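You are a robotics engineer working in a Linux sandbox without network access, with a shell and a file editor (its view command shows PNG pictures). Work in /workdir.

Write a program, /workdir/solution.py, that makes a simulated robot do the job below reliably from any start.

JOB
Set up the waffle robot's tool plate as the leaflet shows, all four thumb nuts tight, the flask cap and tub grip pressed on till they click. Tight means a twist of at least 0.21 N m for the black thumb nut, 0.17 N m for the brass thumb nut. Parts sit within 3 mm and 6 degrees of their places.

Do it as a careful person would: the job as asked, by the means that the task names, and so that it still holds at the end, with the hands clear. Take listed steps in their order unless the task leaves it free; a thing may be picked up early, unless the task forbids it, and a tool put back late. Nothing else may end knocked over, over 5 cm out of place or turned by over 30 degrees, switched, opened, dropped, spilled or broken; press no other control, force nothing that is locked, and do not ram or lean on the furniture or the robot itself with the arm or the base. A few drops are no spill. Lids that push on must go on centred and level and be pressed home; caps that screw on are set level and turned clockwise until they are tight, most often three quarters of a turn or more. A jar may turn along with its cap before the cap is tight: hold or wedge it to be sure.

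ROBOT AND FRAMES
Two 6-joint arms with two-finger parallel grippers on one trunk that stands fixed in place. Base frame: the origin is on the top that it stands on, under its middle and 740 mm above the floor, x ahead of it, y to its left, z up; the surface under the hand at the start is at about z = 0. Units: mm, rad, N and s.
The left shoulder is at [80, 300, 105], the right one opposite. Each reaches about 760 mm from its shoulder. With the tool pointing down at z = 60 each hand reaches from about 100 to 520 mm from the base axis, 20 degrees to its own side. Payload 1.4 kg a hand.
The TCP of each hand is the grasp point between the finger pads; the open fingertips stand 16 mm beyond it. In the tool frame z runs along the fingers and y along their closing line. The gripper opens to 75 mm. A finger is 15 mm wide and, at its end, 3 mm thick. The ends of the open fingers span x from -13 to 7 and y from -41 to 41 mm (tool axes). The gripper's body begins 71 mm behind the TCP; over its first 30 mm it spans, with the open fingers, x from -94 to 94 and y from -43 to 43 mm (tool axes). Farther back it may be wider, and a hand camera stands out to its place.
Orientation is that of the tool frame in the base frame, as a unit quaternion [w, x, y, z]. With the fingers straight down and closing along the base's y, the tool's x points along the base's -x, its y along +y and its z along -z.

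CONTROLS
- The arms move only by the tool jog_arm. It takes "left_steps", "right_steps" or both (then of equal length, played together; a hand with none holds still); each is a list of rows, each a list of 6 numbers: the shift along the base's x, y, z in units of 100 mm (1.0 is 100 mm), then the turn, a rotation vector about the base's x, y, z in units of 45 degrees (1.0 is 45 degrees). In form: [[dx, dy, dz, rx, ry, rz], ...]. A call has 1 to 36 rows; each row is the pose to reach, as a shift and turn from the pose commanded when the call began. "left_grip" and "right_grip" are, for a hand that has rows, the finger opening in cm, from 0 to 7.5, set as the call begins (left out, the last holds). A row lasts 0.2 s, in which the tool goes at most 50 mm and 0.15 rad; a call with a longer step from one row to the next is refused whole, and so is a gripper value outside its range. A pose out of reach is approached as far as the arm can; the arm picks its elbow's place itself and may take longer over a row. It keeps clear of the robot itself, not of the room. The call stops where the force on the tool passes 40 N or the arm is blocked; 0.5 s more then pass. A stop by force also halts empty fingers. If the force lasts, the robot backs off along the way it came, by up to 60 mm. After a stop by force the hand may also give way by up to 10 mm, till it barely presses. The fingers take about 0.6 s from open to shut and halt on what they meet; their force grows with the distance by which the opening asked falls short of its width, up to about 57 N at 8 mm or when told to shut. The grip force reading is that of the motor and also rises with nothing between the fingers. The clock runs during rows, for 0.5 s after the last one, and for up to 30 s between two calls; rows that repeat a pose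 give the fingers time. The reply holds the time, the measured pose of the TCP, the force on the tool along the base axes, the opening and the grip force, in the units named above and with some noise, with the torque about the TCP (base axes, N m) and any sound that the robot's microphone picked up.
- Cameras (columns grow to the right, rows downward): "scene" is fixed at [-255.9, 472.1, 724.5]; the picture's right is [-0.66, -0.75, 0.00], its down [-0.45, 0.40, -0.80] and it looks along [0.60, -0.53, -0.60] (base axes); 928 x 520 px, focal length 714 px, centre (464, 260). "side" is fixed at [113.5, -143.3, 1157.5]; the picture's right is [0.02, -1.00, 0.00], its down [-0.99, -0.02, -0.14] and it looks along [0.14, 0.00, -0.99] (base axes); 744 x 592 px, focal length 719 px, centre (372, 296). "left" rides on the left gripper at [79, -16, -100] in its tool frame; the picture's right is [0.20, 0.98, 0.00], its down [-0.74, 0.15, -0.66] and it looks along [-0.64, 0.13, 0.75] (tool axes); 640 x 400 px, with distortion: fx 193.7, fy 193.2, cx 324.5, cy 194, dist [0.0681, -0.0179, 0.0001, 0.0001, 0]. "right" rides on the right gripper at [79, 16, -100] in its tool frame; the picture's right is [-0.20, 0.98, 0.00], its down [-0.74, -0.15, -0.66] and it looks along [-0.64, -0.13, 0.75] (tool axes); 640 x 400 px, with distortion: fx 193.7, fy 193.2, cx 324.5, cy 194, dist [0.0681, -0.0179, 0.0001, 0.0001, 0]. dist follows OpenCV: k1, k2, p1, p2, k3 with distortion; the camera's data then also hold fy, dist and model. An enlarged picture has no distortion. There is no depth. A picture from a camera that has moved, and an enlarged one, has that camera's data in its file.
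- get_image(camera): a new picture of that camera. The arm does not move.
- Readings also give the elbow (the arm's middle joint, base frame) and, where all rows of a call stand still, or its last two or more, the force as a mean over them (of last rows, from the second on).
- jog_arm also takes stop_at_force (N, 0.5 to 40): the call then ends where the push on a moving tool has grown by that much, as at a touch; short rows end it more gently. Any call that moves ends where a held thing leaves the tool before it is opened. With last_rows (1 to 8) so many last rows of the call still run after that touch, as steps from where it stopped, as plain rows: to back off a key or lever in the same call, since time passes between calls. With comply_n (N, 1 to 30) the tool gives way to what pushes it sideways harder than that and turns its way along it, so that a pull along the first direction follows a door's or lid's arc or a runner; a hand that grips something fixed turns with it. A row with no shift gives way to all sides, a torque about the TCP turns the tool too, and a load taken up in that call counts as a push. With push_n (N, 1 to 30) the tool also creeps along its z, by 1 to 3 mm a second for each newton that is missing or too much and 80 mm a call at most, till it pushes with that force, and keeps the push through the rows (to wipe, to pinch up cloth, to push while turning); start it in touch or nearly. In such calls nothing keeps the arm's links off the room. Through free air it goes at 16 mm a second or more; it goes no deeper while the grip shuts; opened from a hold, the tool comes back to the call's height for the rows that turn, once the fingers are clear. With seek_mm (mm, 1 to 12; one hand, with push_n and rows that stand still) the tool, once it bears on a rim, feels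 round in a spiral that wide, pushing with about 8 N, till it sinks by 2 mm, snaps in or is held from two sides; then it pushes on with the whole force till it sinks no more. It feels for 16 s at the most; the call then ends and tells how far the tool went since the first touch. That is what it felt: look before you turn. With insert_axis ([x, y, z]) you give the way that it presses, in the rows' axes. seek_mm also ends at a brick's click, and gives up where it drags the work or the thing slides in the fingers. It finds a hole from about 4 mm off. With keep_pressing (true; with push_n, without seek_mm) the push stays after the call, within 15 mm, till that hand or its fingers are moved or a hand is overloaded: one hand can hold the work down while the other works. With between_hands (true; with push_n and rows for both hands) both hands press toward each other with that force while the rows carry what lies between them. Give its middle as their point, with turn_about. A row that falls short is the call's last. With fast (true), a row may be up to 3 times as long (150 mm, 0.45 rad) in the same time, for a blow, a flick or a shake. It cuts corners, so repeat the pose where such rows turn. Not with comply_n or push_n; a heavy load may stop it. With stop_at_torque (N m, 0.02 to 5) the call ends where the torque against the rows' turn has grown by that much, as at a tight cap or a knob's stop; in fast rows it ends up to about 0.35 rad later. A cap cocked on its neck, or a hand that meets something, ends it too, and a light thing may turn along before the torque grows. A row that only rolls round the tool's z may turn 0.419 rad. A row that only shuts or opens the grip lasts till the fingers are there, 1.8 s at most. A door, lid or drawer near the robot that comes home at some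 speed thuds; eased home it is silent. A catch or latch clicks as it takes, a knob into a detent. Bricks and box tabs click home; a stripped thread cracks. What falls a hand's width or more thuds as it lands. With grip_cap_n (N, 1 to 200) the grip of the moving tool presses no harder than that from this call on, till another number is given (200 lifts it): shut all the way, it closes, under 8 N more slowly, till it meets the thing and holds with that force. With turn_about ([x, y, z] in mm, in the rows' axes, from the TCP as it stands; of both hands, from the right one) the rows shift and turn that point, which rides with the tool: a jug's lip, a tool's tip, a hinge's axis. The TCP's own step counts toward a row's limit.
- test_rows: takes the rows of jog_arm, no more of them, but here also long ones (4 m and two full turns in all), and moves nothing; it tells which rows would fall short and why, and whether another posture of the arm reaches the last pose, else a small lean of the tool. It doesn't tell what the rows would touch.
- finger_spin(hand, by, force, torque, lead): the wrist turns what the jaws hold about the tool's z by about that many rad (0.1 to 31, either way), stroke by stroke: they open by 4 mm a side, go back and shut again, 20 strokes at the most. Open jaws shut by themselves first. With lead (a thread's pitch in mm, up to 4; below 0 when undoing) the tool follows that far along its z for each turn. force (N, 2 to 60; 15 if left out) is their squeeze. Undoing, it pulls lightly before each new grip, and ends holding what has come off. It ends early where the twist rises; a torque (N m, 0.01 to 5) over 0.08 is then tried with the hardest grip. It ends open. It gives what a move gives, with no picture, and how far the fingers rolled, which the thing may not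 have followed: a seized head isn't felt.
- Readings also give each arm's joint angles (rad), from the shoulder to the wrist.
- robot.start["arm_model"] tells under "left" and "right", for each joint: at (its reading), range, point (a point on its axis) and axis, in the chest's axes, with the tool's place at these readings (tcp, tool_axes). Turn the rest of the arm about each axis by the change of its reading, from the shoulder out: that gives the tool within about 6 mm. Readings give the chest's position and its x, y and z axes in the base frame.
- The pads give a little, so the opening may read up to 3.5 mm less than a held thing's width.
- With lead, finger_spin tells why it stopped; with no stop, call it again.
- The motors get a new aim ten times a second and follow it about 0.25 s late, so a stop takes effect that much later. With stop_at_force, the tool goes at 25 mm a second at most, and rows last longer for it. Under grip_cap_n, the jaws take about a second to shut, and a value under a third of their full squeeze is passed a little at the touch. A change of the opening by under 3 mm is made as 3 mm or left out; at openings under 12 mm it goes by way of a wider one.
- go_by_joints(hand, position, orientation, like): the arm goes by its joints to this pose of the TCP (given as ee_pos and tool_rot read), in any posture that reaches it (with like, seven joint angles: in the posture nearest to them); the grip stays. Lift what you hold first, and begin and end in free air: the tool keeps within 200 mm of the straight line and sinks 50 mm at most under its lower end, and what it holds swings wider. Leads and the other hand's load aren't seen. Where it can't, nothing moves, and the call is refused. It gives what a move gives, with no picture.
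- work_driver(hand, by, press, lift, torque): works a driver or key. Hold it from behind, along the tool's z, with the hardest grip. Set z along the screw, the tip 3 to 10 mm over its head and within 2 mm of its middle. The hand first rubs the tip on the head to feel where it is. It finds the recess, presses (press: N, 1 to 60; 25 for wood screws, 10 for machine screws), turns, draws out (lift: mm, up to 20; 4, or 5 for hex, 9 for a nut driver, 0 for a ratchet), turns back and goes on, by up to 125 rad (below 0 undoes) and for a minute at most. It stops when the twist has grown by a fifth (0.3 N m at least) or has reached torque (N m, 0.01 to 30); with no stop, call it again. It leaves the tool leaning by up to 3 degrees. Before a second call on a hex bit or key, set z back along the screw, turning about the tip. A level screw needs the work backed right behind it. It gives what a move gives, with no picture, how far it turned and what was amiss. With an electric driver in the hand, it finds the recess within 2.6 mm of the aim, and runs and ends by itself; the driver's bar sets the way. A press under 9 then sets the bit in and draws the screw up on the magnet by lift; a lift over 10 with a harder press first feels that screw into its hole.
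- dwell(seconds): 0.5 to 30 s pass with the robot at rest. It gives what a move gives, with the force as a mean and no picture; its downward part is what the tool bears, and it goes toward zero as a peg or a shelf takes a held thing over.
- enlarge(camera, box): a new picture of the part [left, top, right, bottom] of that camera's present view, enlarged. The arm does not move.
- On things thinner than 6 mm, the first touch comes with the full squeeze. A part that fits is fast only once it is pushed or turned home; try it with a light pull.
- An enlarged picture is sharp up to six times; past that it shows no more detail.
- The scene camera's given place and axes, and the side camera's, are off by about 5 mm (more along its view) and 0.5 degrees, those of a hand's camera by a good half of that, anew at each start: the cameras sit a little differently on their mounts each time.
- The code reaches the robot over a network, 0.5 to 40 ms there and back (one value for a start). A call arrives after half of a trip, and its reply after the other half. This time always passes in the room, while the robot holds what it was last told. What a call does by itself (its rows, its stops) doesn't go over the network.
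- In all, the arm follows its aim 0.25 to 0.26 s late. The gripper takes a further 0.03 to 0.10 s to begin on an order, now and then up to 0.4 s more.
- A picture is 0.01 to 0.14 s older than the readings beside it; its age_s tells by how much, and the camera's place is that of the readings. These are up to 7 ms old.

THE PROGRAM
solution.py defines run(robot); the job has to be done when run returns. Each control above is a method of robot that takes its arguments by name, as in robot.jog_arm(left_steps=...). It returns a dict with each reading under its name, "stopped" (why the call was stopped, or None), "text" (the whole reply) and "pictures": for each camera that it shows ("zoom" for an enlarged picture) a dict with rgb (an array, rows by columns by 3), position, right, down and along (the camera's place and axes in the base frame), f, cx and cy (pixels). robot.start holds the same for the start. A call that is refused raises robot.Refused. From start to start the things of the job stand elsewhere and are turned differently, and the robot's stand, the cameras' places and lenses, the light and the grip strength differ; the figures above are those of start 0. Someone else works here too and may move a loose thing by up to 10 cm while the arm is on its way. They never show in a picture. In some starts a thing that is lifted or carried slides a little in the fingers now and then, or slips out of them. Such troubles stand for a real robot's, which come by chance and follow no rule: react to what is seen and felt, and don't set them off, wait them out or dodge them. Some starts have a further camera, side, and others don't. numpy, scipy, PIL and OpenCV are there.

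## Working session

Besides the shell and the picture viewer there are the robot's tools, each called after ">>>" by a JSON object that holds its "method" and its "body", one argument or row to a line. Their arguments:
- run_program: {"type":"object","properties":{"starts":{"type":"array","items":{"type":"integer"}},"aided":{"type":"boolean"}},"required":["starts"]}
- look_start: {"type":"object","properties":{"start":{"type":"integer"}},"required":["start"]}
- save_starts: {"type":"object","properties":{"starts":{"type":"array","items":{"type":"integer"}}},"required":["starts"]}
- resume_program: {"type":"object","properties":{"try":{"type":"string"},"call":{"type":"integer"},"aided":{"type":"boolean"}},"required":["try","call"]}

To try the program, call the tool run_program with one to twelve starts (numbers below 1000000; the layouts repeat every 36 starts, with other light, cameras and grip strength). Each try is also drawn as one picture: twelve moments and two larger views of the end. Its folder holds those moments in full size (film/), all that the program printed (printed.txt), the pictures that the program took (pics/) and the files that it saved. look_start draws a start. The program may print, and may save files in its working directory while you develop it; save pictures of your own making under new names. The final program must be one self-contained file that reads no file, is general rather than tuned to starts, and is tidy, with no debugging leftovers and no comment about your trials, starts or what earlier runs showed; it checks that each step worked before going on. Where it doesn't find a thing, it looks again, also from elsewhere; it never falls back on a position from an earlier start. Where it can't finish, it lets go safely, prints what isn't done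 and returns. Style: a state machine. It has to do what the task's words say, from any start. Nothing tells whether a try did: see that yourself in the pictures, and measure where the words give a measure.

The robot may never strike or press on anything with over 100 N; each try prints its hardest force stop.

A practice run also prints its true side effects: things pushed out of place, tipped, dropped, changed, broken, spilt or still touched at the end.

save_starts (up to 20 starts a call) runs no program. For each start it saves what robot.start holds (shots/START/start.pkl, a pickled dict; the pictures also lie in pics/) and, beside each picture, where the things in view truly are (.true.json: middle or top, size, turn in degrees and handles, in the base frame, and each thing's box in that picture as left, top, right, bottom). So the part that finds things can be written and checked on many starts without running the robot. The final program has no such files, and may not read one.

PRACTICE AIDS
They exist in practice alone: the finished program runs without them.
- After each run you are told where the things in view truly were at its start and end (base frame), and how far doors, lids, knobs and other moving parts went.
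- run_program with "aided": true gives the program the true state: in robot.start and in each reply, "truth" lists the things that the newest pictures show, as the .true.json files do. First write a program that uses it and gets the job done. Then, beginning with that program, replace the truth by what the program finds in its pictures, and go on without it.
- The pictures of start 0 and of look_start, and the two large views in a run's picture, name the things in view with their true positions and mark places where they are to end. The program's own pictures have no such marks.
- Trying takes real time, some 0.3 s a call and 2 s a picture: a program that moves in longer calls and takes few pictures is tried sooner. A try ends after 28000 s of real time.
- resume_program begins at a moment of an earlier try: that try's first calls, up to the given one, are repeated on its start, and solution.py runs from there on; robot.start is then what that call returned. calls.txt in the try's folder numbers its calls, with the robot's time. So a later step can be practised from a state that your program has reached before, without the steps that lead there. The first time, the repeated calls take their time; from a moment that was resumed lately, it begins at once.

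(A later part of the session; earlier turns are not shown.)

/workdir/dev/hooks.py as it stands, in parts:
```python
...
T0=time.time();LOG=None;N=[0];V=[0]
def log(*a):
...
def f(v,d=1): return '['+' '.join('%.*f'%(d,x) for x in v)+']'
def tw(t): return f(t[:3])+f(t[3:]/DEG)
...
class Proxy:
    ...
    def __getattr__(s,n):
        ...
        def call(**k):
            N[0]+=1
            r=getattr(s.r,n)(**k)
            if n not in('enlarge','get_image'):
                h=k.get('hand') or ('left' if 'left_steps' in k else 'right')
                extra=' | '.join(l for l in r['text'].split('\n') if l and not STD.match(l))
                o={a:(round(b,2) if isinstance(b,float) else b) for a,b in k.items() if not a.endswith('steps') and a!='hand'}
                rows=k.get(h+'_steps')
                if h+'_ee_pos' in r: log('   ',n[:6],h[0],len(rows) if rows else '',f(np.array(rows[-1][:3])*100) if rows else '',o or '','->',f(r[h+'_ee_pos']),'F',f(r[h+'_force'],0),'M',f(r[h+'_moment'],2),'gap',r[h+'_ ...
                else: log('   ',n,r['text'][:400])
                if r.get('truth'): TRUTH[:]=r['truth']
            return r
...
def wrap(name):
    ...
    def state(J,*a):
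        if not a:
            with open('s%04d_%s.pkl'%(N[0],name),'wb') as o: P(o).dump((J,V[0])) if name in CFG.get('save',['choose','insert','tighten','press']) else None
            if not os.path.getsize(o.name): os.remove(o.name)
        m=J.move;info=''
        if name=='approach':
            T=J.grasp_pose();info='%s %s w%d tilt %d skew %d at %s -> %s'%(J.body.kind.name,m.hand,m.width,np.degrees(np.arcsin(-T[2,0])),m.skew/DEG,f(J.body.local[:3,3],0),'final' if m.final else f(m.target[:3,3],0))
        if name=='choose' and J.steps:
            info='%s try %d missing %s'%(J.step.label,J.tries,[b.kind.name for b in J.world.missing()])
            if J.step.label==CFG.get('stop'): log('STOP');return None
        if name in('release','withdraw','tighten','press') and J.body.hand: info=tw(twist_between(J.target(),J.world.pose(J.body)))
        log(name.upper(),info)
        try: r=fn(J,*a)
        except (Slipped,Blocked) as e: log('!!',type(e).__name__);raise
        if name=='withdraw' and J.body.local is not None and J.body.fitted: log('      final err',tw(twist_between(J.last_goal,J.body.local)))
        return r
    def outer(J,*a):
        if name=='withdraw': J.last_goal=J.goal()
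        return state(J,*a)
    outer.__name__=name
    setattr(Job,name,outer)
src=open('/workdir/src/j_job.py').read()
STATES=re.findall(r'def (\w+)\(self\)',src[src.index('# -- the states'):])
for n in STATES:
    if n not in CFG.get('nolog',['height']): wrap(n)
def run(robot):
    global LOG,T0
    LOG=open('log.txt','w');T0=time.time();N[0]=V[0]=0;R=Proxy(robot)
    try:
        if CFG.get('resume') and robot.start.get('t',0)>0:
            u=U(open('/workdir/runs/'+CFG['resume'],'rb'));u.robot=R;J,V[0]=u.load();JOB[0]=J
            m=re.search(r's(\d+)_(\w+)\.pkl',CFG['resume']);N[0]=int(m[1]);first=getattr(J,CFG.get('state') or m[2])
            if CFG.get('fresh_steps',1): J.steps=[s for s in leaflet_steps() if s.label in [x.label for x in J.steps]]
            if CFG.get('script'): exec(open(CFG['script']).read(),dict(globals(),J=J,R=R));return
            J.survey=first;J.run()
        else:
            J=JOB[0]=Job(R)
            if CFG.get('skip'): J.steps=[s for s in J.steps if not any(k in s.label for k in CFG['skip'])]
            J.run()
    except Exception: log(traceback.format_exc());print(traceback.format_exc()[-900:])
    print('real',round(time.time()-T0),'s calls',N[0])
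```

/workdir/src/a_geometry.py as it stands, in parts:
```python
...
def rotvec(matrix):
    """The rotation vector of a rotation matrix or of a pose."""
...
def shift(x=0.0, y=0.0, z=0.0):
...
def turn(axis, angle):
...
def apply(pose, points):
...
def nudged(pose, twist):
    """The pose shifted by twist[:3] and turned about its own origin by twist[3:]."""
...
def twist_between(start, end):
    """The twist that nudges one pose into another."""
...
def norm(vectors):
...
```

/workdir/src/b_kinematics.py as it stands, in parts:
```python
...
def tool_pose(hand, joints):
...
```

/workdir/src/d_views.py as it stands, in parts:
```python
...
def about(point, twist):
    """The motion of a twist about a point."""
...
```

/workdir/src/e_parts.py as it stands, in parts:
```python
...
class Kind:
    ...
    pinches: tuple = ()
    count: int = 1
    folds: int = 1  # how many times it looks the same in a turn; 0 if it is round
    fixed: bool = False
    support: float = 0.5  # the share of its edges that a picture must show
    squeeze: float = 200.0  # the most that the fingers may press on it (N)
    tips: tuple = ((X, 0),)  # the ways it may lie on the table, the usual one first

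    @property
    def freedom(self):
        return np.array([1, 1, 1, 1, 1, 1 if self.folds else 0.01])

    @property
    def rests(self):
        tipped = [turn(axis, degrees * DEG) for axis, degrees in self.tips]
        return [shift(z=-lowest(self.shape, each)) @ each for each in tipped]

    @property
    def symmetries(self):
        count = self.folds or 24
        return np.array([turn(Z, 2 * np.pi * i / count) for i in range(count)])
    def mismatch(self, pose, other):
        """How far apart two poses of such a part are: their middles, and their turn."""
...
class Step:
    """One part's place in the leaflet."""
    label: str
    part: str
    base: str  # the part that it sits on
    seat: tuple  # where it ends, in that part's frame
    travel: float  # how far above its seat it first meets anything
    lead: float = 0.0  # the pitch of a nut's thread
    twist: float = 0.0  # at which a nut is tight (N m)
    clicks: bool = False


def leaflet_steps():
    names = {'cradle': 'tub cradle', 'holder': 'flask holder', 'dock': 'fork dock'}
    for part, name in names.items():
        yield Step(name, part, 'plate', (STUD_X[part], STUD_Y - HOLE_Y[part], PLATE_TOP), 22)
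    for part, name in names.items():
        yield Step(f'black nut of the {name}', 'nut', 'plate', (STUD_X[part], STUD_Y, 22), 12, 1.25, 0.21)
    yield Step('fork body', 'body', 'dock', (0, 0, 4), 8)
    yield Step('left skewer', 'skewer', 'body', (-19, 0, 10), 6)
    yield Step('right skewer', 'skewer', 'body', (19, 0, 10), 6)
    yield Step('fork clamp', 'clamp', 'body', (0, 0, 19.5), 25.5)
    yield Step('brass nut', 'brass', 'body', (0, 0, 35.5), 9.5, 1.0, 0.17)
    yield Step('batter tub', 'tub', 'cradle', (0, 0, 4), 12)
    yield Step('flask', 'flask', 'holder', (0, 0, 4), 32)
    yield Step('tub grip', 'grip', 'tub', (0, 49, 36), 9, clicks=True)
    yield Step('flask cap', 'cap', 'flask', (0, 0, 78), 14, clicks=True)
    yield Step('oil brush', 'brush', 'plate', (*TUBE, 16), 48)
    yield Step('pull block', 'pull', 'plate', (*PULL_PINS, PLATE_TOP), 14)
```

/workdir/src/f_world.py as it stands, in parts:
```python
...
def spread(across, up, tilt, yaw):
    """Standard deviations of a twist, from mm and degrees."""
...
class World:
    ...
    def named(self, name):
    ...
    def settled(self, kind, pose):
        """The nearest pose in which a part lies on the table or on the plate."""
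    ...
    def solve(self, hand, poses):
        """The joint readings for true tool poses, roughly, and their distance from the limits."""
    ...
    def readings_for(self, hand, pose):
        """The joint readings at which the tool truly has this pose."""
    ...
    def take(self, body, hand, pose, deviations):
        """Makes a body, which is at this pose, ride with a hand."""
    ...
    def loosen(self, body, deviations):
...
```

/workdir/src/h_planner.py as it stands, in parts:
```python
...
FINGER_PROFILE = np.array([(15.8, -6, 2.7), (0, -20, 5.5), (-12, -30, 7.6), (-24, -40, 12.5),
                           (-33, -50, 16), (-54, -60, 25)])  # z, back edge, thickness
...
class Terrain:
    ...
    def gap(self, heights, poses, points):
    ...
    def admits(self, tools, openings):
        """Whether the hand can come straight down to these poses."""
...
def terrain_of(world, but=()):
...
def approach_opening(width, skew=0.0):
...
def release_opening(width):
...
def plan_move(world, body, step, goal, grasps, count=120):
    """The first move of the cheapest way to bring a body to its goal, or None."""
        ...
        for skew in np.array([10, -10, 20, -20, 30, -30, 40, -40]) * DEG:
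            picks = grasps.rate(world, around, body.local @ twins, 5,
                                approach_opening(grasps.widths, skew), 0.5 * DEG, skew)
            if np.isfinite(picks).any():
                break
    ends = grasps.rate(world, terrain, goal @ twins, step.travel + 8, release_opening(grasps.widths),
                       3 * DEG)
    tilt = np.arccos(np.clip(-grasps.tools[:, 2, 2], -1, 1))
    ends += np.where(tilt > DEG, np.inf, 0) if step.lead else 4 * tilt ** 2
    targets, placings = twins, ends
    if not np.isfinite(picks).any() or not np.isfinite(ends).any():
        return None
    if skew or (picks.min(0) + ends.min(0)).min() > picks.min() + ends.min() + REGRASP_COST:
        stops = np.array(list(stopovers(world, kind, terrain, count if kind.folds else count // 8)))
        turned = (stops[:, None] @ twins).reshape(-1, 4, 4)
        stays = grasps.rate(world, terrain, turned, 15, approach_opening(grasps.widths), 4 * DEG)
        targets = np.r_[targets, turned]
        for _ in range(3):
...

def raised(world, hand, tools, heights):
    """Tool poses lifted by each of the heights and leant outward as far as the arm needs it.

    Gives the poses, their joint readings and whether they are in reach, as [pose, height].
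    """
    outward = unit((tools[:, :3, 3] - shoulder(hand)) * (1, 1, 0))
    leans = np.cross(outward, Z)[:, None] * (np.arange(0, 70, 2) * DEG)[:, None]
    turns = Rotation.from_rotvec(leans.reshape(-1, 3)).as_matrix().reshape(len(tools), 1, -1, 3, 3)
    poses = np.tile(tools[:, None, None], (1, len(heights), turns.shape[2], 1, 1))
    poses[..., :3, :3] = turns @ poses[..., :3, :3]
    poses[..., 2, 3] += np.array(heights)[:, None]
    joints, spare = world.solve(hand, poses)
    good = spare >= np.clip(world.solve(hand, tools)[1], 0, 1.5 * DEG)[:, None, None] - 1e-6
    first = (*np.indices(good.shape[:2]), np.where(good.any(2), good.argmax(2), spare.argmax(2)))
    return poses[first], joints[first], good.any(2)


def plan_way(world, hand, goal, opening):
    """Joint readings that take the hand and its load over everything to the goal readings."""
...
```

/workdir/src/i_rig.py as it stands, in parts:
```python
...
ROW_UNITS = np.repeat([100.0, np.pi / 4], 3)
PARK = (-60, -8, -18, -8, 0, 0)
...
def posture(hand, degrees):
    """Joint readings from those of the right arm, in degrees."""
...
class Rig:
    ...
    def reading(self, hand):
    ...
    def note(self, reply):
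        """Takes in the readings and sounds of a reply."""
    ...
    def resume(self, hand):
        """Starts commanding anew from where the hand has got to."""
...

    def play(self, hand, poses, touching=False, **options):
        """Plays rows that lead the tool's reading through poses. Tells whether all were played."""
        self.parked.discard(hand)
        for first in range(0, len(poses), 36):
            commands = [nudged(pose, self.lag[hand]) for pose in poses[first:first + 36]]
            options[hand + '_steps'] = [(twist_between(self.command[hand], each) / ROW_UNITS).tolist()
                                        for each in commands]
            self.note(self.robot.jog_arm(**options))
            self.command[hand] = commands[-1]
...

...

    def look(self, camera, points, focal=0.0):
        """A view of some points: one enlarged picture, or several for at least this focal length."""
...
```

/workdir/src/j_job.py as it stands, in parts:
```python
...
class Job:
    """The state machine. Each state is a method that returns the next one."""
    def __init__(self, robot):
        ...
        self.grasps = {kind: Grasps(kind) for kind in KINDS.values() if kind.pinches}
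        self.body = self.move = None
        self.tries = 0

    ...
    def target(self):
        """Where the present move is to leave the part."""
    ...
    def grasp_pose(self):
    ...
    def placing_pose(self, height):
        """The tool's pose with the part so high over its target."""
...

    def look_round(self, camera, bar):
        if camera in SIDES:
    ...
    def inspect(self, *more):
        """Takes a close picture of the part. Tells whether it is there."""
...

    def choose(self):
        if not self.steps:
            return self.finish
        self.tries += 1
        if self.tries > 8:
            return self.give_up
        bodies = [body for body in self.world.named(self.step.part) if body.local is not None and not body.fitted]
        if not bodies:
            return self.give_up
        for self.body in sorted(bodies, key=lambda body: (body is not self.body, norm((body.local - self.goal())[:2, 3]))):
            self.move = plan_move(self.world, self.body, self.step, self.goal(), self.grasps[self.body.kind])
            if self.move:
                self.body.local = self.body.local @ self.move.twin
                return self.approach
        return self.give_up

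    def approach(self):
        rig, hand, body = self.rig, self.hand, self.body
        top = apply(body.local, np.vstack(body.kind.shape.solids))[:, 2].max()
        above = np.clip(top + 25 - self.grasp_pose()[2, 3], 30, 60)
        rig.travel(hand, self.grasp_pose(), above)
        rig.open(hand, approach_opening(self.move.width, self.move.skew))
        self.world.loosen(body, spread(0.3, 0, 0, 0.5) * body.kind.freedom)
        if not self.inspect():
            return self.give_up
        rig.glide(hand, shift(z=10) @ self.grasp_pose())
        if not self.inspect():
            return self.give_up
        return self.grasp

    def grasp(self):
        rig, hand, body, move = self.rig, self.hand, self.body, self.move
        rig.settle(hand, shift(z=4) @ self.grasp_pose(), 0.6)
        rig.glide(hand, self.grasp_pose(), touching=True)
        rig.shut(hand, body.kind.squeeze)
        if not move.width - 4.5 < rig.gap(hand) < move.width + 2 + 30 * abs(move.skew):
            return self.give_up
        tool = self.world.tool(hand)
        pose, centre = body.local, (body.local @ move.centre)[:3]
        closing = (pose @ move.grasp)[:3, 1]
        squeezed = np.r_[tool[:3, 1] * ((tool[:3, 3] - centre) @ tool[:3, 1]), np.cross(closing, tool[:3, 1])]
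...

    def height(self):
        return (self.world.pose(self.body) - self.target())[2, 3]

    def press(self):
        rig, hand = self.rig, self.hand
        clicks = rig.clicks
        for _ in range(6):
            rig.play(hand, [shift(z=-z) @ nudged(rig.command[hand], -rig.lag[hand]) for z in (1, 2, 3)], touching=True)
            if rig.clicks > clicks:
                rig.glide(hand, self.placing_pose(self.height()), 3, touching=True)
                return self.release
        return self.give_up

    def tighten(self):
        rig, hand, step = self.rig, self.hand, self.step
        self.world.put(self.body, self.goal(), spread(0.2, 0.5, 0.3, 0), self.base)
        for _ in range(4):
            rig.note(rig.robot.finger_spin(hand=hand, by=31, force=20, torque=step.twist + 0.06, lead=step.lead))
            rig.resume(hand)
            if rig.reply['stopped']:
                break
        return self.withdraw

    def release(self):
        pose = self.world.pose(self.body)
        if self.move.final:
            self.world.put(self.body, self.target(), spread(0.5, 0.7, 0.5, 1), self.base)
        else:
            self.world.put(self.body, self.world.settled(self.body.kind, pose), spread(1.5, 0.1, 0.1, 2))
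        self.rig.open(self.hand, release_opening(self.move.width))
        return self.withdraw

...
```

```bash
cd /workdir; python3 - <<'E'
import re
def sub(path,a,b,cnt=1):
    s=open(path).read()
    assert a in s,(path,a)
    open(path,'w').write(s.replace(a,b,cnt))
# ---- parts
sub('src/e_parts.py',"""    travel: float  # how far above its seat it first meets anything
""","""    travel: float  # how far above its seat it first meets anything
    bearing: float = 0.0  # how far above its seat it comes to rest by its own weight
""")
sub('src/e_parts.py',"STUD_Y, 22), 12, 1.25, 0.21)","STUD_Y, 22), 12, 7, 1.25, 0.21)")
sub('src/e_parts.py',"35.5), 9.5, 1.0, 0.17)","35.5), 9.5, 5.5, 1.0, 0.17)")
sub('src/e_parts.py',"(0, 49, 36), 9, clicks=True)","(0, 49, 36), 9, 4, clicks=True)")
sub('src/e_parts.py',"(0, 0, 78), 14, clicks=True)","(0, 0, 78), 14, 5, clicks=True)")
# ---- planner
sub('src/h_planner.py',"""def raised(world""","""def plan_stroke(world, body, seat):
    \"\"\"The hand, and the tool's poses on a nut, for the longest clockwise stroke on it.\"\"\"
    pinch = body.kind.pinches[0]
    grasp = shift(z=pinch.centre[2] - pinch.depth + FINGER_PROFILE[0, 0] + 0.5) @ FINGERS_DOWN
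    grasps = np.array([turn(Z, -angle * DEG) @ grasp for angle in range(0, 720, 5)])
    tools = shift(*seat) @ grasps
    free = terrain_of(world, but=[body]).admits(tools, np.full(len(tools), pinch.width + 12))
    strokes = []
    for hand in SIDES:
        good = free & (np.minimum(*(world.solve(hand, shift(z=z) @ tools)[1] for z in (0, 25))) > 5 * DEG)
        for fits, run in itertools.groupby(range(len(tools)), good.__getitem__):
            strokes.append((hand, grasps[list(run) if fits else []]))
    return max(strokes, key=lambda stroke: len(stroke[1]))


def raised(world""")
sub('src/h_planner.py',"""    ends += np.where(tilt > DEG, np.inf, 0) if step.lead else 4 * tilt ** 2
""","""    ends += 4 * tilt ** 2
""")
# ---- rig
s=open('src/i_rig.py').read()
a=s.index("    def play(self");b=s.index("    def look(self")
s=s[:a]+'''    def play(self, hand, poses, touching=False, opening=None, **options):
        """Plays rows that lead the tool's reading through poses. Tells whether all were played."""
        self.parked.discard(hand)
        commands = [nudged(pose, self.lag[hand]) for pose in poses]
        if opening is not None:
            options[hand + '_grip'] = float(opening) / 10
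            commands.insert(0, self.command[hand])
        for call in np.array_split(commands, (len(commands) + 35) // 36):
            options[hand + '_steps'] = [(twist_between(self.command[hand], each) / ROW_UNITS).tolist()
                                        for each in call]
            self.note(self.robot.jog_arm(**options))
            self.command[hand], stopped = call[-1], self.reply['stopped']
            if stopped:
                self.resume(hand)
            elif not touching:
                self.lag[hand] = twist_between(self.reading(hand), call[-1])
            load = self.load(hand)
            if load and self.gap(hand) < load.width - 6:
                raise Slipped
            if stopped:
                if not touching:
                    raise Blocked
                return False
        return True

    def follow(self, hand, way, stride, sweep, **options):
        """Goes through a list of joint readings in rows of at most so many mm and rad."""
        way = np.r_[[self.world.joints[hand]], way]
        fine = np.vstack([np.linspace(start, end, int(abs(end - start).max() / 0.04) + 1, endpoint=False)
                          for start, end in zip(way, way[1:])] + [way[-1]])
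        poses = [tool_pose(hand, joints) for joints in fine]
        twists = np.array([twist_between(*pair) for pair in zip(poses, poses[1:])])
        marks = np.r_[0, np.cumsum(np.maximum(norm(twists[:, :3]) / stride, norm(twists[:, 3:]) / sweep))]
        paces = np.ones(int(marks[-1]) + 1)
        if marks[-1] > 3 and stride > 15:
            paces = np.r_[0.3, 0.6, paces[2:], 0.6, 0.35, 0.15]
        rows = np.array([np.interp(np.cumsum(paces) / paces.sum() * marks[-1], marks, joint)
                         for joint in fine.T]).T
        return self.play(hand, [tool_pose(hand, joints) for joints in rows], **options)

    def trace(self, hand, poses, stride=8, sweep=0.08, **options):
        """Takes the tool through true poses that lie close together."""
        return self.follow(hand, [self.world.readings_for(hand, pose) for pose in poses], stride, sweep,
                           **options)

    def glide(self, hand, pose, stride=8, **options):
        return self.trace(hand, [pose], stride, **options)

    def settle(self, hand, pose, within):
        """Glides to a true pose and works off what the joints' friction leaves."""
        for _ in range(3):
            self.glide(hand, pose)
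            error = twist_between(self.world.tool(hand), pose)
            if norm(error[:2]) < within and abs(error[2]) < 1.5 and norm(error[3:]) < 1.5 * within * DEG:
                break

    def rise(self, hand, height, **options):
        """Takes the tool straight up, leaning it where the arm needs that."""
        heights = np.linspace(0, height, int(height / 8) + 2)[1:]
        self.trace(hand, raised(self.world, hand, self.world.tool(hand)[None], heights)[0][0], **options)

    def swing(self, hand, joints):
        """Takes an arm over everything to new joint readings, with the other arm out of the way."""
        for other in SIDES:
            if other != hand:
                self.park(other)
        way = plan_way(self.world, hand, joints, self.gap(hand))
        self.follow(hand, way, *((22, 0.11) if self.load(hand) else (32, 0.13)))

    def travel(self, hand, pose, above):
        self.swing(hand, raised(self.world, hand, pose[None], [above])[1][0, 0])

    def park(self, hand):
        if hand not in self.parked:
            self.follow(hand, plan_way(self.world, hand, posture(hand, PARK), self.gap(hand)), 36, 0.13)
            self.parked.add(hand)

    def open(self, hand, opening):
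        self.play(hand, [], True, opening)

    def shut(self, hand, force):
        self.play(hand, [], True, 0, grip_cap_n=force)

'''+s[b:]
open('src/i_rig.py','w').write(s)

s=open('src/j_job.py').read()
a=s.index("    def choose(self)")
s=s[:a]+'''    def choose(self):
        if not self.steps:
            return self.finish
        self.tries += 1
        if self.tries > 8:
            return self.give_up
        bodies = [body for body in self.world.named(self.step.part) if body.local is not None and not body.fitted]
        if not bodies:
            return self.give_up
        for self.body in sorted(bodies, key=lambda body: (body is not self.body, norm((body.local - self.goal())[:2, 3]))):
            if self.step.lead and self.placed(self.step.bearing):
                return self.reach_nut
            self.move = plan_move(self.world, self.body, self.step, self.goal(), self.grasps[self.body.kind])
            if self.move:
                self.hand, self.body.local = self.move.hand, self.body.local @ self.move.twin
                return self.approach
        return self.give_up

    def approach(self):
        rig, hand, body = self.rig, self.hand, self.body
        top = apply(body.local, np.vstack(body.kind.shape.solids))[:, 2].max()
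        above = np.clip(top + 25 - self.grasp_pose()[2, 3], 30, 60)
        rig.travel(hand, self.grasp_pose(), above)
        rig.open(hand, approach_opening(self.move.width, self.move.skew))
        self.world.loosen(body, spread(0.3, 0, 0, 0.5) * body.kind.freedom)
        if not self.inspect():
            return self.give_up
        rig.glide(hand, shift(z=10) @ self.grasp_pose())
        if not self.inspect():
            return self.give_up
        return self.grasp

    def grasp(self):
        rig, hand, body, move = self.rig, self.hand, self.body, self.move
        rig.settle(hand, shift(z=4) @ self.grasp_pose(), 0.8)
        rig.glide(hand, self.grasp_pose(), touching=True)
        rig.shut(hand, body.kind.squeeze)
        if not move.width - 4.5 < rig.gap(hand) < move.width + 2 + 30 * abs(move.skew):
            return self.give_up
        tool = self.world.tool(hand)
        pose, centre = body.local, (body.local @ move.centre)[:3]
        closing = (pose @ move.grasp)[:3, 1]
        squeezed = np.r_[tool[:3, 1] * ((tool[:3, 3] - centre) @ tool[:3, 1]), np.cross(closing, tool[:3, 1])]
        doubt = np.r_[0.4, 0.3, 0.3, np.array([0.6, 1, 0.6]) * DEG + abs(move.skew) / 2]
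        self.world.take(body, hand, about(centre, squeezed) @ pose, doubt)
        body.width = move.width
        rig.rise(hand, 8)
        self.inspect()
        return self.carry

    def carry(self):
        rig, hand = self.rig, self.hand
        travel = self.step.travel if self.move.final else 0
        rig.travel(hand, self.placing_pose(travel + 5), 8)
        self.world.loosen(self.body, spread(0.15, 0.15, 0.3, 0.3))
        if not self.inspect(self.target()):
            return self.give_up
        return self.align if self.move.final else self.set_down

    def set_down(self):
        self.rig.glide(self.hand, self.placing_pose(4))
        self.rig.glide(self.hand, self.placing_pose(-0.5), 2, touching=True)
        return self.release

    def align(self):
        for _ in range(3):
            self.rig.settle(self.hand, self.placing_pose(self.step.travel + 2.5), 0.5)
            self.inspect(self.target())
            error = twist_between(self.world.pose(self.body), self.target())
            if norm(error[:2]) < 0.6 and norm(error[3:]) < DEG:
                break
        return self.insert

    def insert(self):
        rig, hand, step = self.rig, self.hand, self.step
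        end = step.bearing - 1.5
        for radius in (2, 3.5, 0):
            for height in np.r_[np.arange(min(self.height(), step.travel) - 4, end + 3, -8), end]:
                rig.glide(hand, self.placing_pose(height), 3, touching=True)
                if self.height() > height + 3:
                    break
            if self.height() < step.bearing + 1.2:
                return self.press if step.clicks else self.release
            if radius:
                self.wiggle(radius)
        self.inspect(self.target())
        return self.give_up

    def press(self):
        rig, hand = self.rig, self.hand
        clicks = rig.clicks
        for height in self.height() - np.arange(3, 19, 3):
            rig.glide(hand, self.placing_pose(height), 2, touching=True)
            if rig.clicks > clicks:
                rig.glide(hand, self.placing_pose(self.height()), 3, touching=True)
                return self.release
        return self.give_up

    def release(self):
        pose = self.world.pose(self.body)
        if self.move.final:
            height = self.step.bearing if self.step.lead else 0
            self.world.put(self.body, shift(z=height) @ self.target(), spread(0.5, 0.7, 0.5, 1), self.base)
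        else:
            self.world.put(self.body, self.world.settled(self.body.kind, pose), spread(1.5, 0.1, 0.1, 2))
        self.rig.open(self.hand, release_opening(self.move.width))
        self.rig.rise(self.hand, 28)
        if not self.inspect():
            return self.give_up
        return self.check if self.move.final and not self.step.lead else self.choose

    def reach_nut(self):
        rig, body = self.rig, self.body
        self.hand, self.stroke = plan_stroke(self.world, body, self.goal()[:3, 3])
        rig.travel(self.hand, self.on_nut()[0], 25)
        rig.open(self.hand, body.kind.core[0] + 12)
        self.inspect()
        rig.settle(self.hand, self.on_nut()[0], 1.5)
        self.strokes, self.drags = 0, []
        return self.run_down

    def run_down(self):
        rig, hand, body = self.rig, self.hand, self.body
        self.strokes += 1
        if self.strokes > 20:
            return self.give_up
        drops = np.arange(len(self.stroke)) * self.step.lead / 72
        poses = [shift(z=-drop) @ pose for drop, pose in zip(drops, self.on_nut())]
        free = rig.trace(hand, poses, 8, 0.38, touching=True, opening=0, grip_cap_n=26, stop_at_torque=0.1)
        drag = rig.reply[hand + '_moment'][2]
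        if free:
            body.local = shift(z=-drops[-1]) @ body.local
            self.drags.append(drag)
        self.turn_back()
        return self.run_down if free and drag < np.median(self.drags) + 0.1 else self.tighten

    def tighten(self):
        rig, hand, twists = self.rig, self.hand, [0, 0]
        rig.shut(hand, self.body.kind.squeeze)
        for pose in self.on_nut()[1:15]:
            rig.glide(hand, pose, touching=True)
            twists.append(rig.reply[hand + '_moment'][2] - np.median(self.drags or [0.1]))
            if min(twists[-2:]) > 1.5 * self.step.twist:
                break
        if min(twists[-2:]) < 1.25 * self.step.twist:
            self.turn_back()
            return self.run_down
        rig.open(hand, self.body.kind.core[0] + 12)
        rig.rise(hand, 28)
        self.inspect()
        return self.check

    def check(self):
        body = self.body
        if not self.placed():
            return self.choose
        twins = body.local @ body.kind.symmetries
        body.local = twins[norm(rotvec(inv(self.goal()) @ twins)).argmin()]
        body.fitted, self.tries = True, 0
        self.steps.pop(0)
        return self.choose

    def lose_load(self):
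        return self.give_up

    def give_up(self):
        print('Not done:', ', '.join(step.label for step in self.steps))

    def finish(self):
        for hand in SIDES:
            self.rig.park(hand)


def run(robot):
    Job(robot).run()
'''
s=s.replace('''    @property
    def hand(self):
        return self.move.hand

''','')
s=s.replace("self.body = self.move = None\n        self.tries = 0","self.body = self.hand = self.move = self.stroke = None\n        self.tries, self.strokes, self.drags = 0, 0, []")
s=s.replace('''    def look_round(self''','''    def height(self):
        return (self.world.pose(self.body) - self.target())[2, 3]

    def placed(self, height=0.0):
        """Whether the part is in its place, or at most so high over it."""
        pose, goal = self.body.local, self.goal()
        error = (pose - goal)[:3, 3]
        return (norm(error[:2]) < 2.2 and -3 < error[2] < height + 2
                and self.body.kind.mismatch(pose, goal)[1] < 4.5 * DEG)

    def wiggle(self, radius):
        """Rubs the part round on what it has met, under a light push."""
        pose = self.placing_pose(self.height() - 2)
        angles = np.arange(12) * np.pi / 4
        self.rig.trace(self.hand, [about(self.target()[:3, 3], np.array(
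            [np.cos(angle), np.sin(angle), 0, 0, 0, np.sin(1.5 * angle) * DEG]) * radius) @ pose
            for angle in angles] + [pose], 0.8 * radius, touching=True)

    def on_nut(self):
        """The tool's poses in a stroke on the nut."""
        return shift(*self.goal()[:2, 3], self.body.local[2, 3]) @ self.stroke

    def turn_back(self):
        """Lets go of the nut, returns to the stroke's start and sees how far down it is."""
        poses, tool = self.on_nut(), self.world.tool(self.hand)
        nearest = norm(rotvec(inv(tool) @ poses)).argmin()
        self.rig.trace(self.hand, poses[nearest::-1], 8, 0.38, opening=self.body.kind.core[0] + 12)
        self.world.loosen(self.body, spread(0.05, 0.4, 0.05, 0))
        self.inspect()

    def look_round(self''')
open('src/j_job.py','w').write(s)

s=open('dev/hooks.py').read()
s=s.replace("""        if name in('release','withdraw','tighten','press') and J.body.hand: info=tw(twist_between(J.target(),J.world.pose(J.body)))
""","""        if name in('release','press','insert') and J.body.hand: info=tw(twist_between(J.target(),J.world.pose(J.body)))
        if name in('check','run_down','tighten','reach_nut'): info=f((J.body.local-J.goal())[:3,3])+' %.1f'%(J.body.kind.mismatch(J.body.local,J.goal())[1]/DEG)
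""")
s=s.replace("""        if name=='withdraw' and J.body.local is not None and J.body.fitted: log('      final err',tw(twist_between(J.last_goal,J.body.local)))
""","")
s=s.replace("        if name=='withdraw': J.last_goal=J.goal()\n","")
s=s.replace("CFG.get('nolog',['height'])","CFG.get('nolog',[])").replace("['choose','insert','tighten','press']","['choose','align','press','lose_load','search']")
s=s.replace("    print('real',round(time.time()-T0),'s calls',N[0])","    import resource;print('real',round(time.time()-T0),'cpu',round(time.process_time()),'MB',resource.getrusage(0).ru_maxrss//1024)")
s=s.replace("r['stopped'] or '',extra)","(r['stopped'] or '')[:90],extra[:60] if r['stopped'] else extra,'t%d'%r['t'])")
open('dev/hooks.py','w').write(s)
E
echo '{"keep":0}' > dev/cfg.json; cd src; python3 -c "import j_job"
```

```text
(no output)
```

>>> {"method": "run_program", "body": {
  "starts": [5,0,3,6]
}}

```text
start 5: the program ran to its end; ended at 203 s after 159 calls; force stops 0; side effects: none; picture: runs/016_start5/film.png
truly, at the start (base frame, mm): fork dock middle [268.0, 108.0, 6.0], turned 99.0 degrees; flask holder middle [420.0, 73.0, 18.0], turned -60.0 degrees; tub cradle middle [207.0, -397.0, 8.0], turned -89.0 degrees; fork body middle [242.0, 208.0, 23.0], turned -24.0 degrees; fork skewer middle [517.0, 196.0, 6.0], turned -74.0 degrees; fork skewer middle [219.0, 302.0, 6.0], turned 54.0 degrees; fork clamp middle [453.0, 309.0, 8.0], turned 15.0 degrees; small flask middle [592.0, -467.0, 46.0], turned -80.0 degrees; small batter tub middle [197.0, -511.0, 23.0], turned -101.0 degrees; corded pull block middle [389.0, -394.0, 16.0], turned 131.0 degrees; oil brush middle [473.0, -555.0, 36.0], turned -79.0 degrees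; black thumb nut middle [483.0, -177.0, 8.0], turned -155.0 degrees; black thumb nut middle [192.0, -55.0, 8.0], turned 79.0 degrees; black thumb nut middle [516.0, -56.0, 8.0], turned -64.0 degrees; brass thumb nut middle [466.0, -291.0, 8.0], turned -12.0 degrees; flask cap middle [138.0, -138.0, 9.0], turned 47.0 degrees
truly, at the end (base frame, mm): fork dock middle [276.0, -25.0, 18.0], turned -90.0 degrees; flask holder middle [278.0, -115.0, 30.0], turned -90.0 degrees; tub cradle middle [314.0, -200.0, 20.0], turned -90.0 degrees; fork body middle [242.0, 208.0, 23.0], turned -24.0 degrees; fork skewer middle [517.0, 196.0, 6.0], turned -74.0 degrees; fork skewer middle [219.0, 302.0, 6.0], turned 54.0 degrees; fork clamp middle [453.0, 309.0, 8.0], turned 15.0 degrees; small flask middle [592.0, -467.0, 46.0], turned -80.0 degrees; small batter tub middle [197.0, -511.0, 23.0], turned -101.0 degrees; corded pull block middle [389.0, -394.0, 16.0], turned 131.0 degrees; oil brush middle [473.0, -555.0, 36.0], turned -79.0 degrees; black thumb nut middle [483.0, -177.0, 8.0], turned -155.0 degrees; black thumb nut middle [237.0, -200.0, 37.0], turned 74.0 degrees; black thumb nut middle [516.0, -56.0, 8.0], turned -64.0 degrees; brass thumb nut middle [466.0, -291.0, 8.0], turned -12.0 degrees; flask cap middle [138.0, -138.0, 9.0], turned 47.0 degrees
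and, pose) for pose in poses], stride, sweep,
           ~~~~~~~~~~~^^^^^^^^^^^^^^^^^^^^^^^^^^^^^^^^^^^^^^^^^^^^^^^^^^^^^^^^^^^^^^^^^^^^^^^^^^^^^^
                       **options)
                       ^^^^^^^^^^
  File "/workdir/src/i_rig.py", line 100, in follow
    return self.play(hand, [tool_pose(hand, joints) for joints in rows], **options)
           ~~~~~~~~~^^^^^^^^^^^^^^^^^^^^^^^^^^^^^^^^^^^^^^^^^^^^^^^^^^^^^^^^^^^^^^^
  File "/workdir/src/i_rig.py", line 72, in play
    self.note(self.robot.jog_arm(**options))
              ~~~~~~~~~~~~~~~~~~^^^^^^^^^^^
  File "/workdir/dev/hooks.py", line 22, in call
    r=getattr(s.r,n)(**k)
           ~~~~~~~~~~~~^^
Refused: row 2 steps farther than a row can; nothing moved

real 198 cpu 38 MB 341

start 0: the program ran to its end; ended at 116 s after 96 calls; force stops 0; side effects: waffle cradle is still touched; picture: runs/016_start0/film.png
truly, at the start (base frame, mm): fork dock middle [314.0, 127.0, 6.0], turned 166.0 degrees; flask holder middle [141.0, -54.0, 18.0], turned -163.0 degrees; tub cradle middle [271.0, -405.0, 8.0], turned 98.0 degrees; fork body middle [505.0, -20.0, 23.0], turned 155.0 degrees; fork skewer middle [426.0, 231.0, 6.0], turned -14.0 degrees; fork skewer middle [514.0, 221.0, 6.0], turned -39.0 degrees; fork clamp middle [475.0, 112.0, 8.0], turned -95.0 degrees; small flask middle [545.0, -540.0, 46.0], turned 49.0 degrees; small batter tub middle [212.0, -540.0, 23.0], turned -19.0 degrees; corded pull block middle [476.0, -190.0, 16.0], turned -13.0 degrees; oil brush middle [542.0, -457.0, 36.0], turned -129.0 degrees; black thumb nut middle [479.0, 48.0, 8.0], turned -101.0 degrees; black thumb nut middle [216.0, 111.0, 8.0], turned 154.0 degrees; black thumb nut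 middle [158.0, -241.0, 8.0], turned -20.0 degrees; brass thumb nut middle [507.0, -111.0, 8.0], turned -60.0 degrees; flask cap middle [437.0, -118.0, 9.0], turned -78.0 degrees
truly, at the end (base frame, mm): fork dock middle [314.0, 127.0, 6.0], turned 166.0 degrees; flask holder middle [141.0, -54.0, 18.0], turned -163.0 degrees; tub cradle middle [310.0, -200.0, 40.0], turned -90.0 degrees; fork body middle [505.0, -20.0, 23.0], turned 155.0 degrees; fork skewer middle [426.0, 231.0, 6.0], turned -14.0 degrees; fork skewer middle [514.0, 221.0, 6.0], turned -39.0 degrees; fork clamp middle [475.0, 112.0, 8.0], turned -95.0 degrees; small flask middle [545.0, -540.0, 46.0], turned 49.0 degrees; small batter tub middle [212.0, -540.0, 23.0], turned -19.0 degrees; corded pull block middle [476.0, -190.0, 16.0], turned -13.0 degrees; oil brush middle [542.0, -457.0, 36.0], turned -129.0 degrees; black thumb nut middle [479.0, 48.0, 8.0], turned -101.0 degrees; black thumb nut middle [216.0, 111.0, 8.0], turned 154.0 degrees; black thumb nut middle [158.0, -241.0, 8.0], turned -20.0 degrees; brass thumb nut middle [507.0, -111.0, 8.0], turned -60.0 degrees; flask cap middle [437.0, -118.0, 9.0], turned -78.0 degrees
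Not done: tub cradle, flask holder, fork dock, black nut of the tub cradle, black nut of the flask holder, black nut of the fork dock, fork body, left skewer, right skewer, fork clamp, brass nut, batter tub, flask, tub grip, flask cap, oil brush, pull block
real 129 cpu 25 MB 291

start 3: the program ran to its end; ended at 197 s after 172 calls; force stops 0; side effects: none; picture: runs/016_start3/film.png
truly, at the start (base frame, mm): fork dock middle [220.0, 61.0, 6.0], turned -52.0 degrees; flask holder middle [401.0, 70.0, 18.0], turned 50.0 degrees; tub cradle middle [294.0, -371.0, 8.0], turned -101.0 degrees; fork body middle [236.0, 192.0, 23.0], turned -65.0 degrees; fork skewer middle [491.0, 171.0, 6.0], turned -84.0 degrees; fork skewer middle [228.0, 362.0, 6.0], turned -14.0 degrees; fork clamp middle [377.0, 239.0, 8.0], turned 94.0 degrees; small flask middle [444.0, -579.0, 46.0], turned -15.0 degrees; small batter tub middle [234.0, -464.0, 23.0], turned -88.0 degrees; corded pull block middle [404.0, -483.0, 16.0], turned 0.0 degrees; oil brush middle [239.0, -568.0, 36.0], turned 76.0 degrees; black thumb nut middle [538.0, -17.0, 8.0], turned 177.0 degrees; black thumb nut middle [497.0, -224.0, 8.0], turned 151.0 degrees; black thumb nut middle [431.0, -82.0, 8.0], turned -126.0 degrees; brass thumb nut middle [543.0, -85.0, 8.0], turned 127.0 degrees; flask cap middle [434.0, -144.0, 9.0], turned -103.0 degrees
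truly, at the end (base frame, mm): fork dock middle [276.0, -25.0, 18.0], turned -90.0 degrees; flask holder middle [279.0, -115.0, 30.0], turned -90.0 degrees; tub cradle middle [315.0, -200.0, 20.0], turned -90.0 degrees; fork body middle [236.0, 192.0, 23.0], turned -65.0 degrees; fork skewer middle [491.0, 171.0, 6.0], turned -84.0 degrees; fork skewer middle [228.0, 362.0, 6.0], turned -14.0 degrees; fork clamp middle [377.0, 239.0, 8.0], turned 94.0 degrees; small flask middle [444.0, -579.0, 46.0], turned -15.0 degrees; small batter tub middle [234.0, -464.0, 23.0], turned -88.0 degrees; corded pull block middle [404.0, -483.0, 16.0], turned 0.0 degrees; oil brush middle [239.0, -568.0, 36.0], turned 76.0 degrees; black thumb nut middle [538.0, -17.0, 8.0], turned 177.0 degrees; black thumb nut middle [497.0, -224.0, 8.0], turned 151.0 degrees; black thumb nut middle [237.0, -200.0, 37.0], turned 71.0 degrees; brass thumb nut middle [543.0, -85.0, 8.0], turned 127.0 degrees; flask cap middle [434.0, -144.0, 9.0], turned -103.0 degrees
and, pose) for pose in poses], stride, sweep,
           ~~~~~~~~~~~^^^^^^^^^^^^^^^^^^^^^^^^^^^^^^^^^^^^^^^^^^^^^^^^^^^^^^^^^^^^^^^^^^^^^^^^^^^^^^
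                       **options)
                       ^^^^^^^^^^
  File "/workdir/src/i_rig.py", line 100, in follow
    return self.play(hand, [tool_pose(hand, joints) for joints in rows], **options)
           ~~~~~~~~~^^^^^^^^^^^^^^^^^^^^^^^^^^^^^^^^^^^^^^^^^^^^^^^^^^^^^^^^^^^^^^^
  File "/workdir/src/i_rig.py", line 72, in play
    self.note(self.robot.jog_arm(**options))
              ~~~~~~~~~~~~~~~~~~^^^^^^^^^^^
  File "/workdir/dev/hooks.py", line 22, in call
    r=getattr(s.r,n)(**k)
           ~~~~~~~~~~~~^^
Refused: row 2 steps farther than a row can; nothing moved

real 198 cpu 36 MB 481

start 6: the program ran to its end; ended at 105 s after 78 calls; force stops 0; side effects: waffle cradle is still touched; picture: runs/016_start6/film.png
truly, at the start (base frame, mm): fork dock middle [144.0, 447.0, 6.0], turned -61.0 degrees; flask holder middle [374.0, 295.0, 18.0], turned -99.0 degrees; tub cradle middle [188.0, -171.0, 8.0], turned -91.0 degrees; fork body middle [246.0, 315.0, 23.0], turned -111.0 degrees; fork skewer middle [477.0, 19.0, 6.0], turned -175.0 degrees; fork skewer middle [399.0, 397.0, 6.0], turned -91.0 degrees; fork clamp middle [525.0, 453.0, 8.0], turned -28.0 degrees; small flask middle [305.0, -401.0, 46.0], turned -87.0 degrees; small batter tub middle [284.0, -260.0, 23.0], turned -81.0 degrees; corded pull block middle [363.0, -168.0, 16.0], turned -152.0 degrees; oil brush middle [425.0, -137.0, 36.0], turned -177.0 degrees; black thumb nut middle [251.0, 518.0, 8.0], turned -35.0 degrees; black thumb nut middle [181.0, 69.0, 8.0], turned -6.0 degrees; black thumb nut middle [524.0, 241.0, 8.0], turned 42.0 degrees; brass thumb nut middle [477.0, -205.0, 8.0], turned -40.0 degrees; flask cap middle [492.0, 189.0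, 9.0], turned 4.0 degrees
truly, at the end (base frame, mm): fork dock middle [144.0, 447.0, 6.0], turned -61.0 degrees; flask holder middle [374.0, 295.0, 18.0], turned -99.0 degrees; tub cradle middle [315.0, 1.0, 22.0], turned -89.0 degrees; fork body middle [246.0, 315.0, 23.0], turned -111.0 degrees; fork skewer middle [477.0, 19.0, 6.0], turned -175.0 degrees; fork skewer middle [399.0, 397.0, 6.0], turned -91.0 degrees; fork clamp middle [525.0, 453.0, 8.0], turned -28.0 degrees; small flask middle [305.0, -401.0, 46.0], turned -87.0 degrees; small batter tub middle [284.0, -260.0, 23.0], turned -81.0 degrees; corded pull block middle [363.0, -168.0, 16.0], turned -152.0 degrees; oil brush middle [425.0, -137.0, 36.0], turned -177.0 degrees; black thumb nut middle [251.0, 518.0, 8.0], turned -35.0 degrees; black thumb nut middle [181.0, 69.0, 8.0], turned -6.0 degrees; black thumb nut middle [524.0, 241.0, 8.0], turned 42.0 degrees; brass thumb nut middle [477.0, -205.0, 8.0], turned -40.0 degrees; flask cap middle [492.0, 189.0, 9.0], turned 4.0 degrees
Not done: tub cradle, flask holder, fork dock, black nut of the tub cradle, black nut of the flask holder, black nut of the fork dock, fork body, left skewer, right skewer, fork clamp, brass nut, batter tub, flask, tub grip, flask cap, oil brush, pull block
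real 115 cpu 28 MB 328
```

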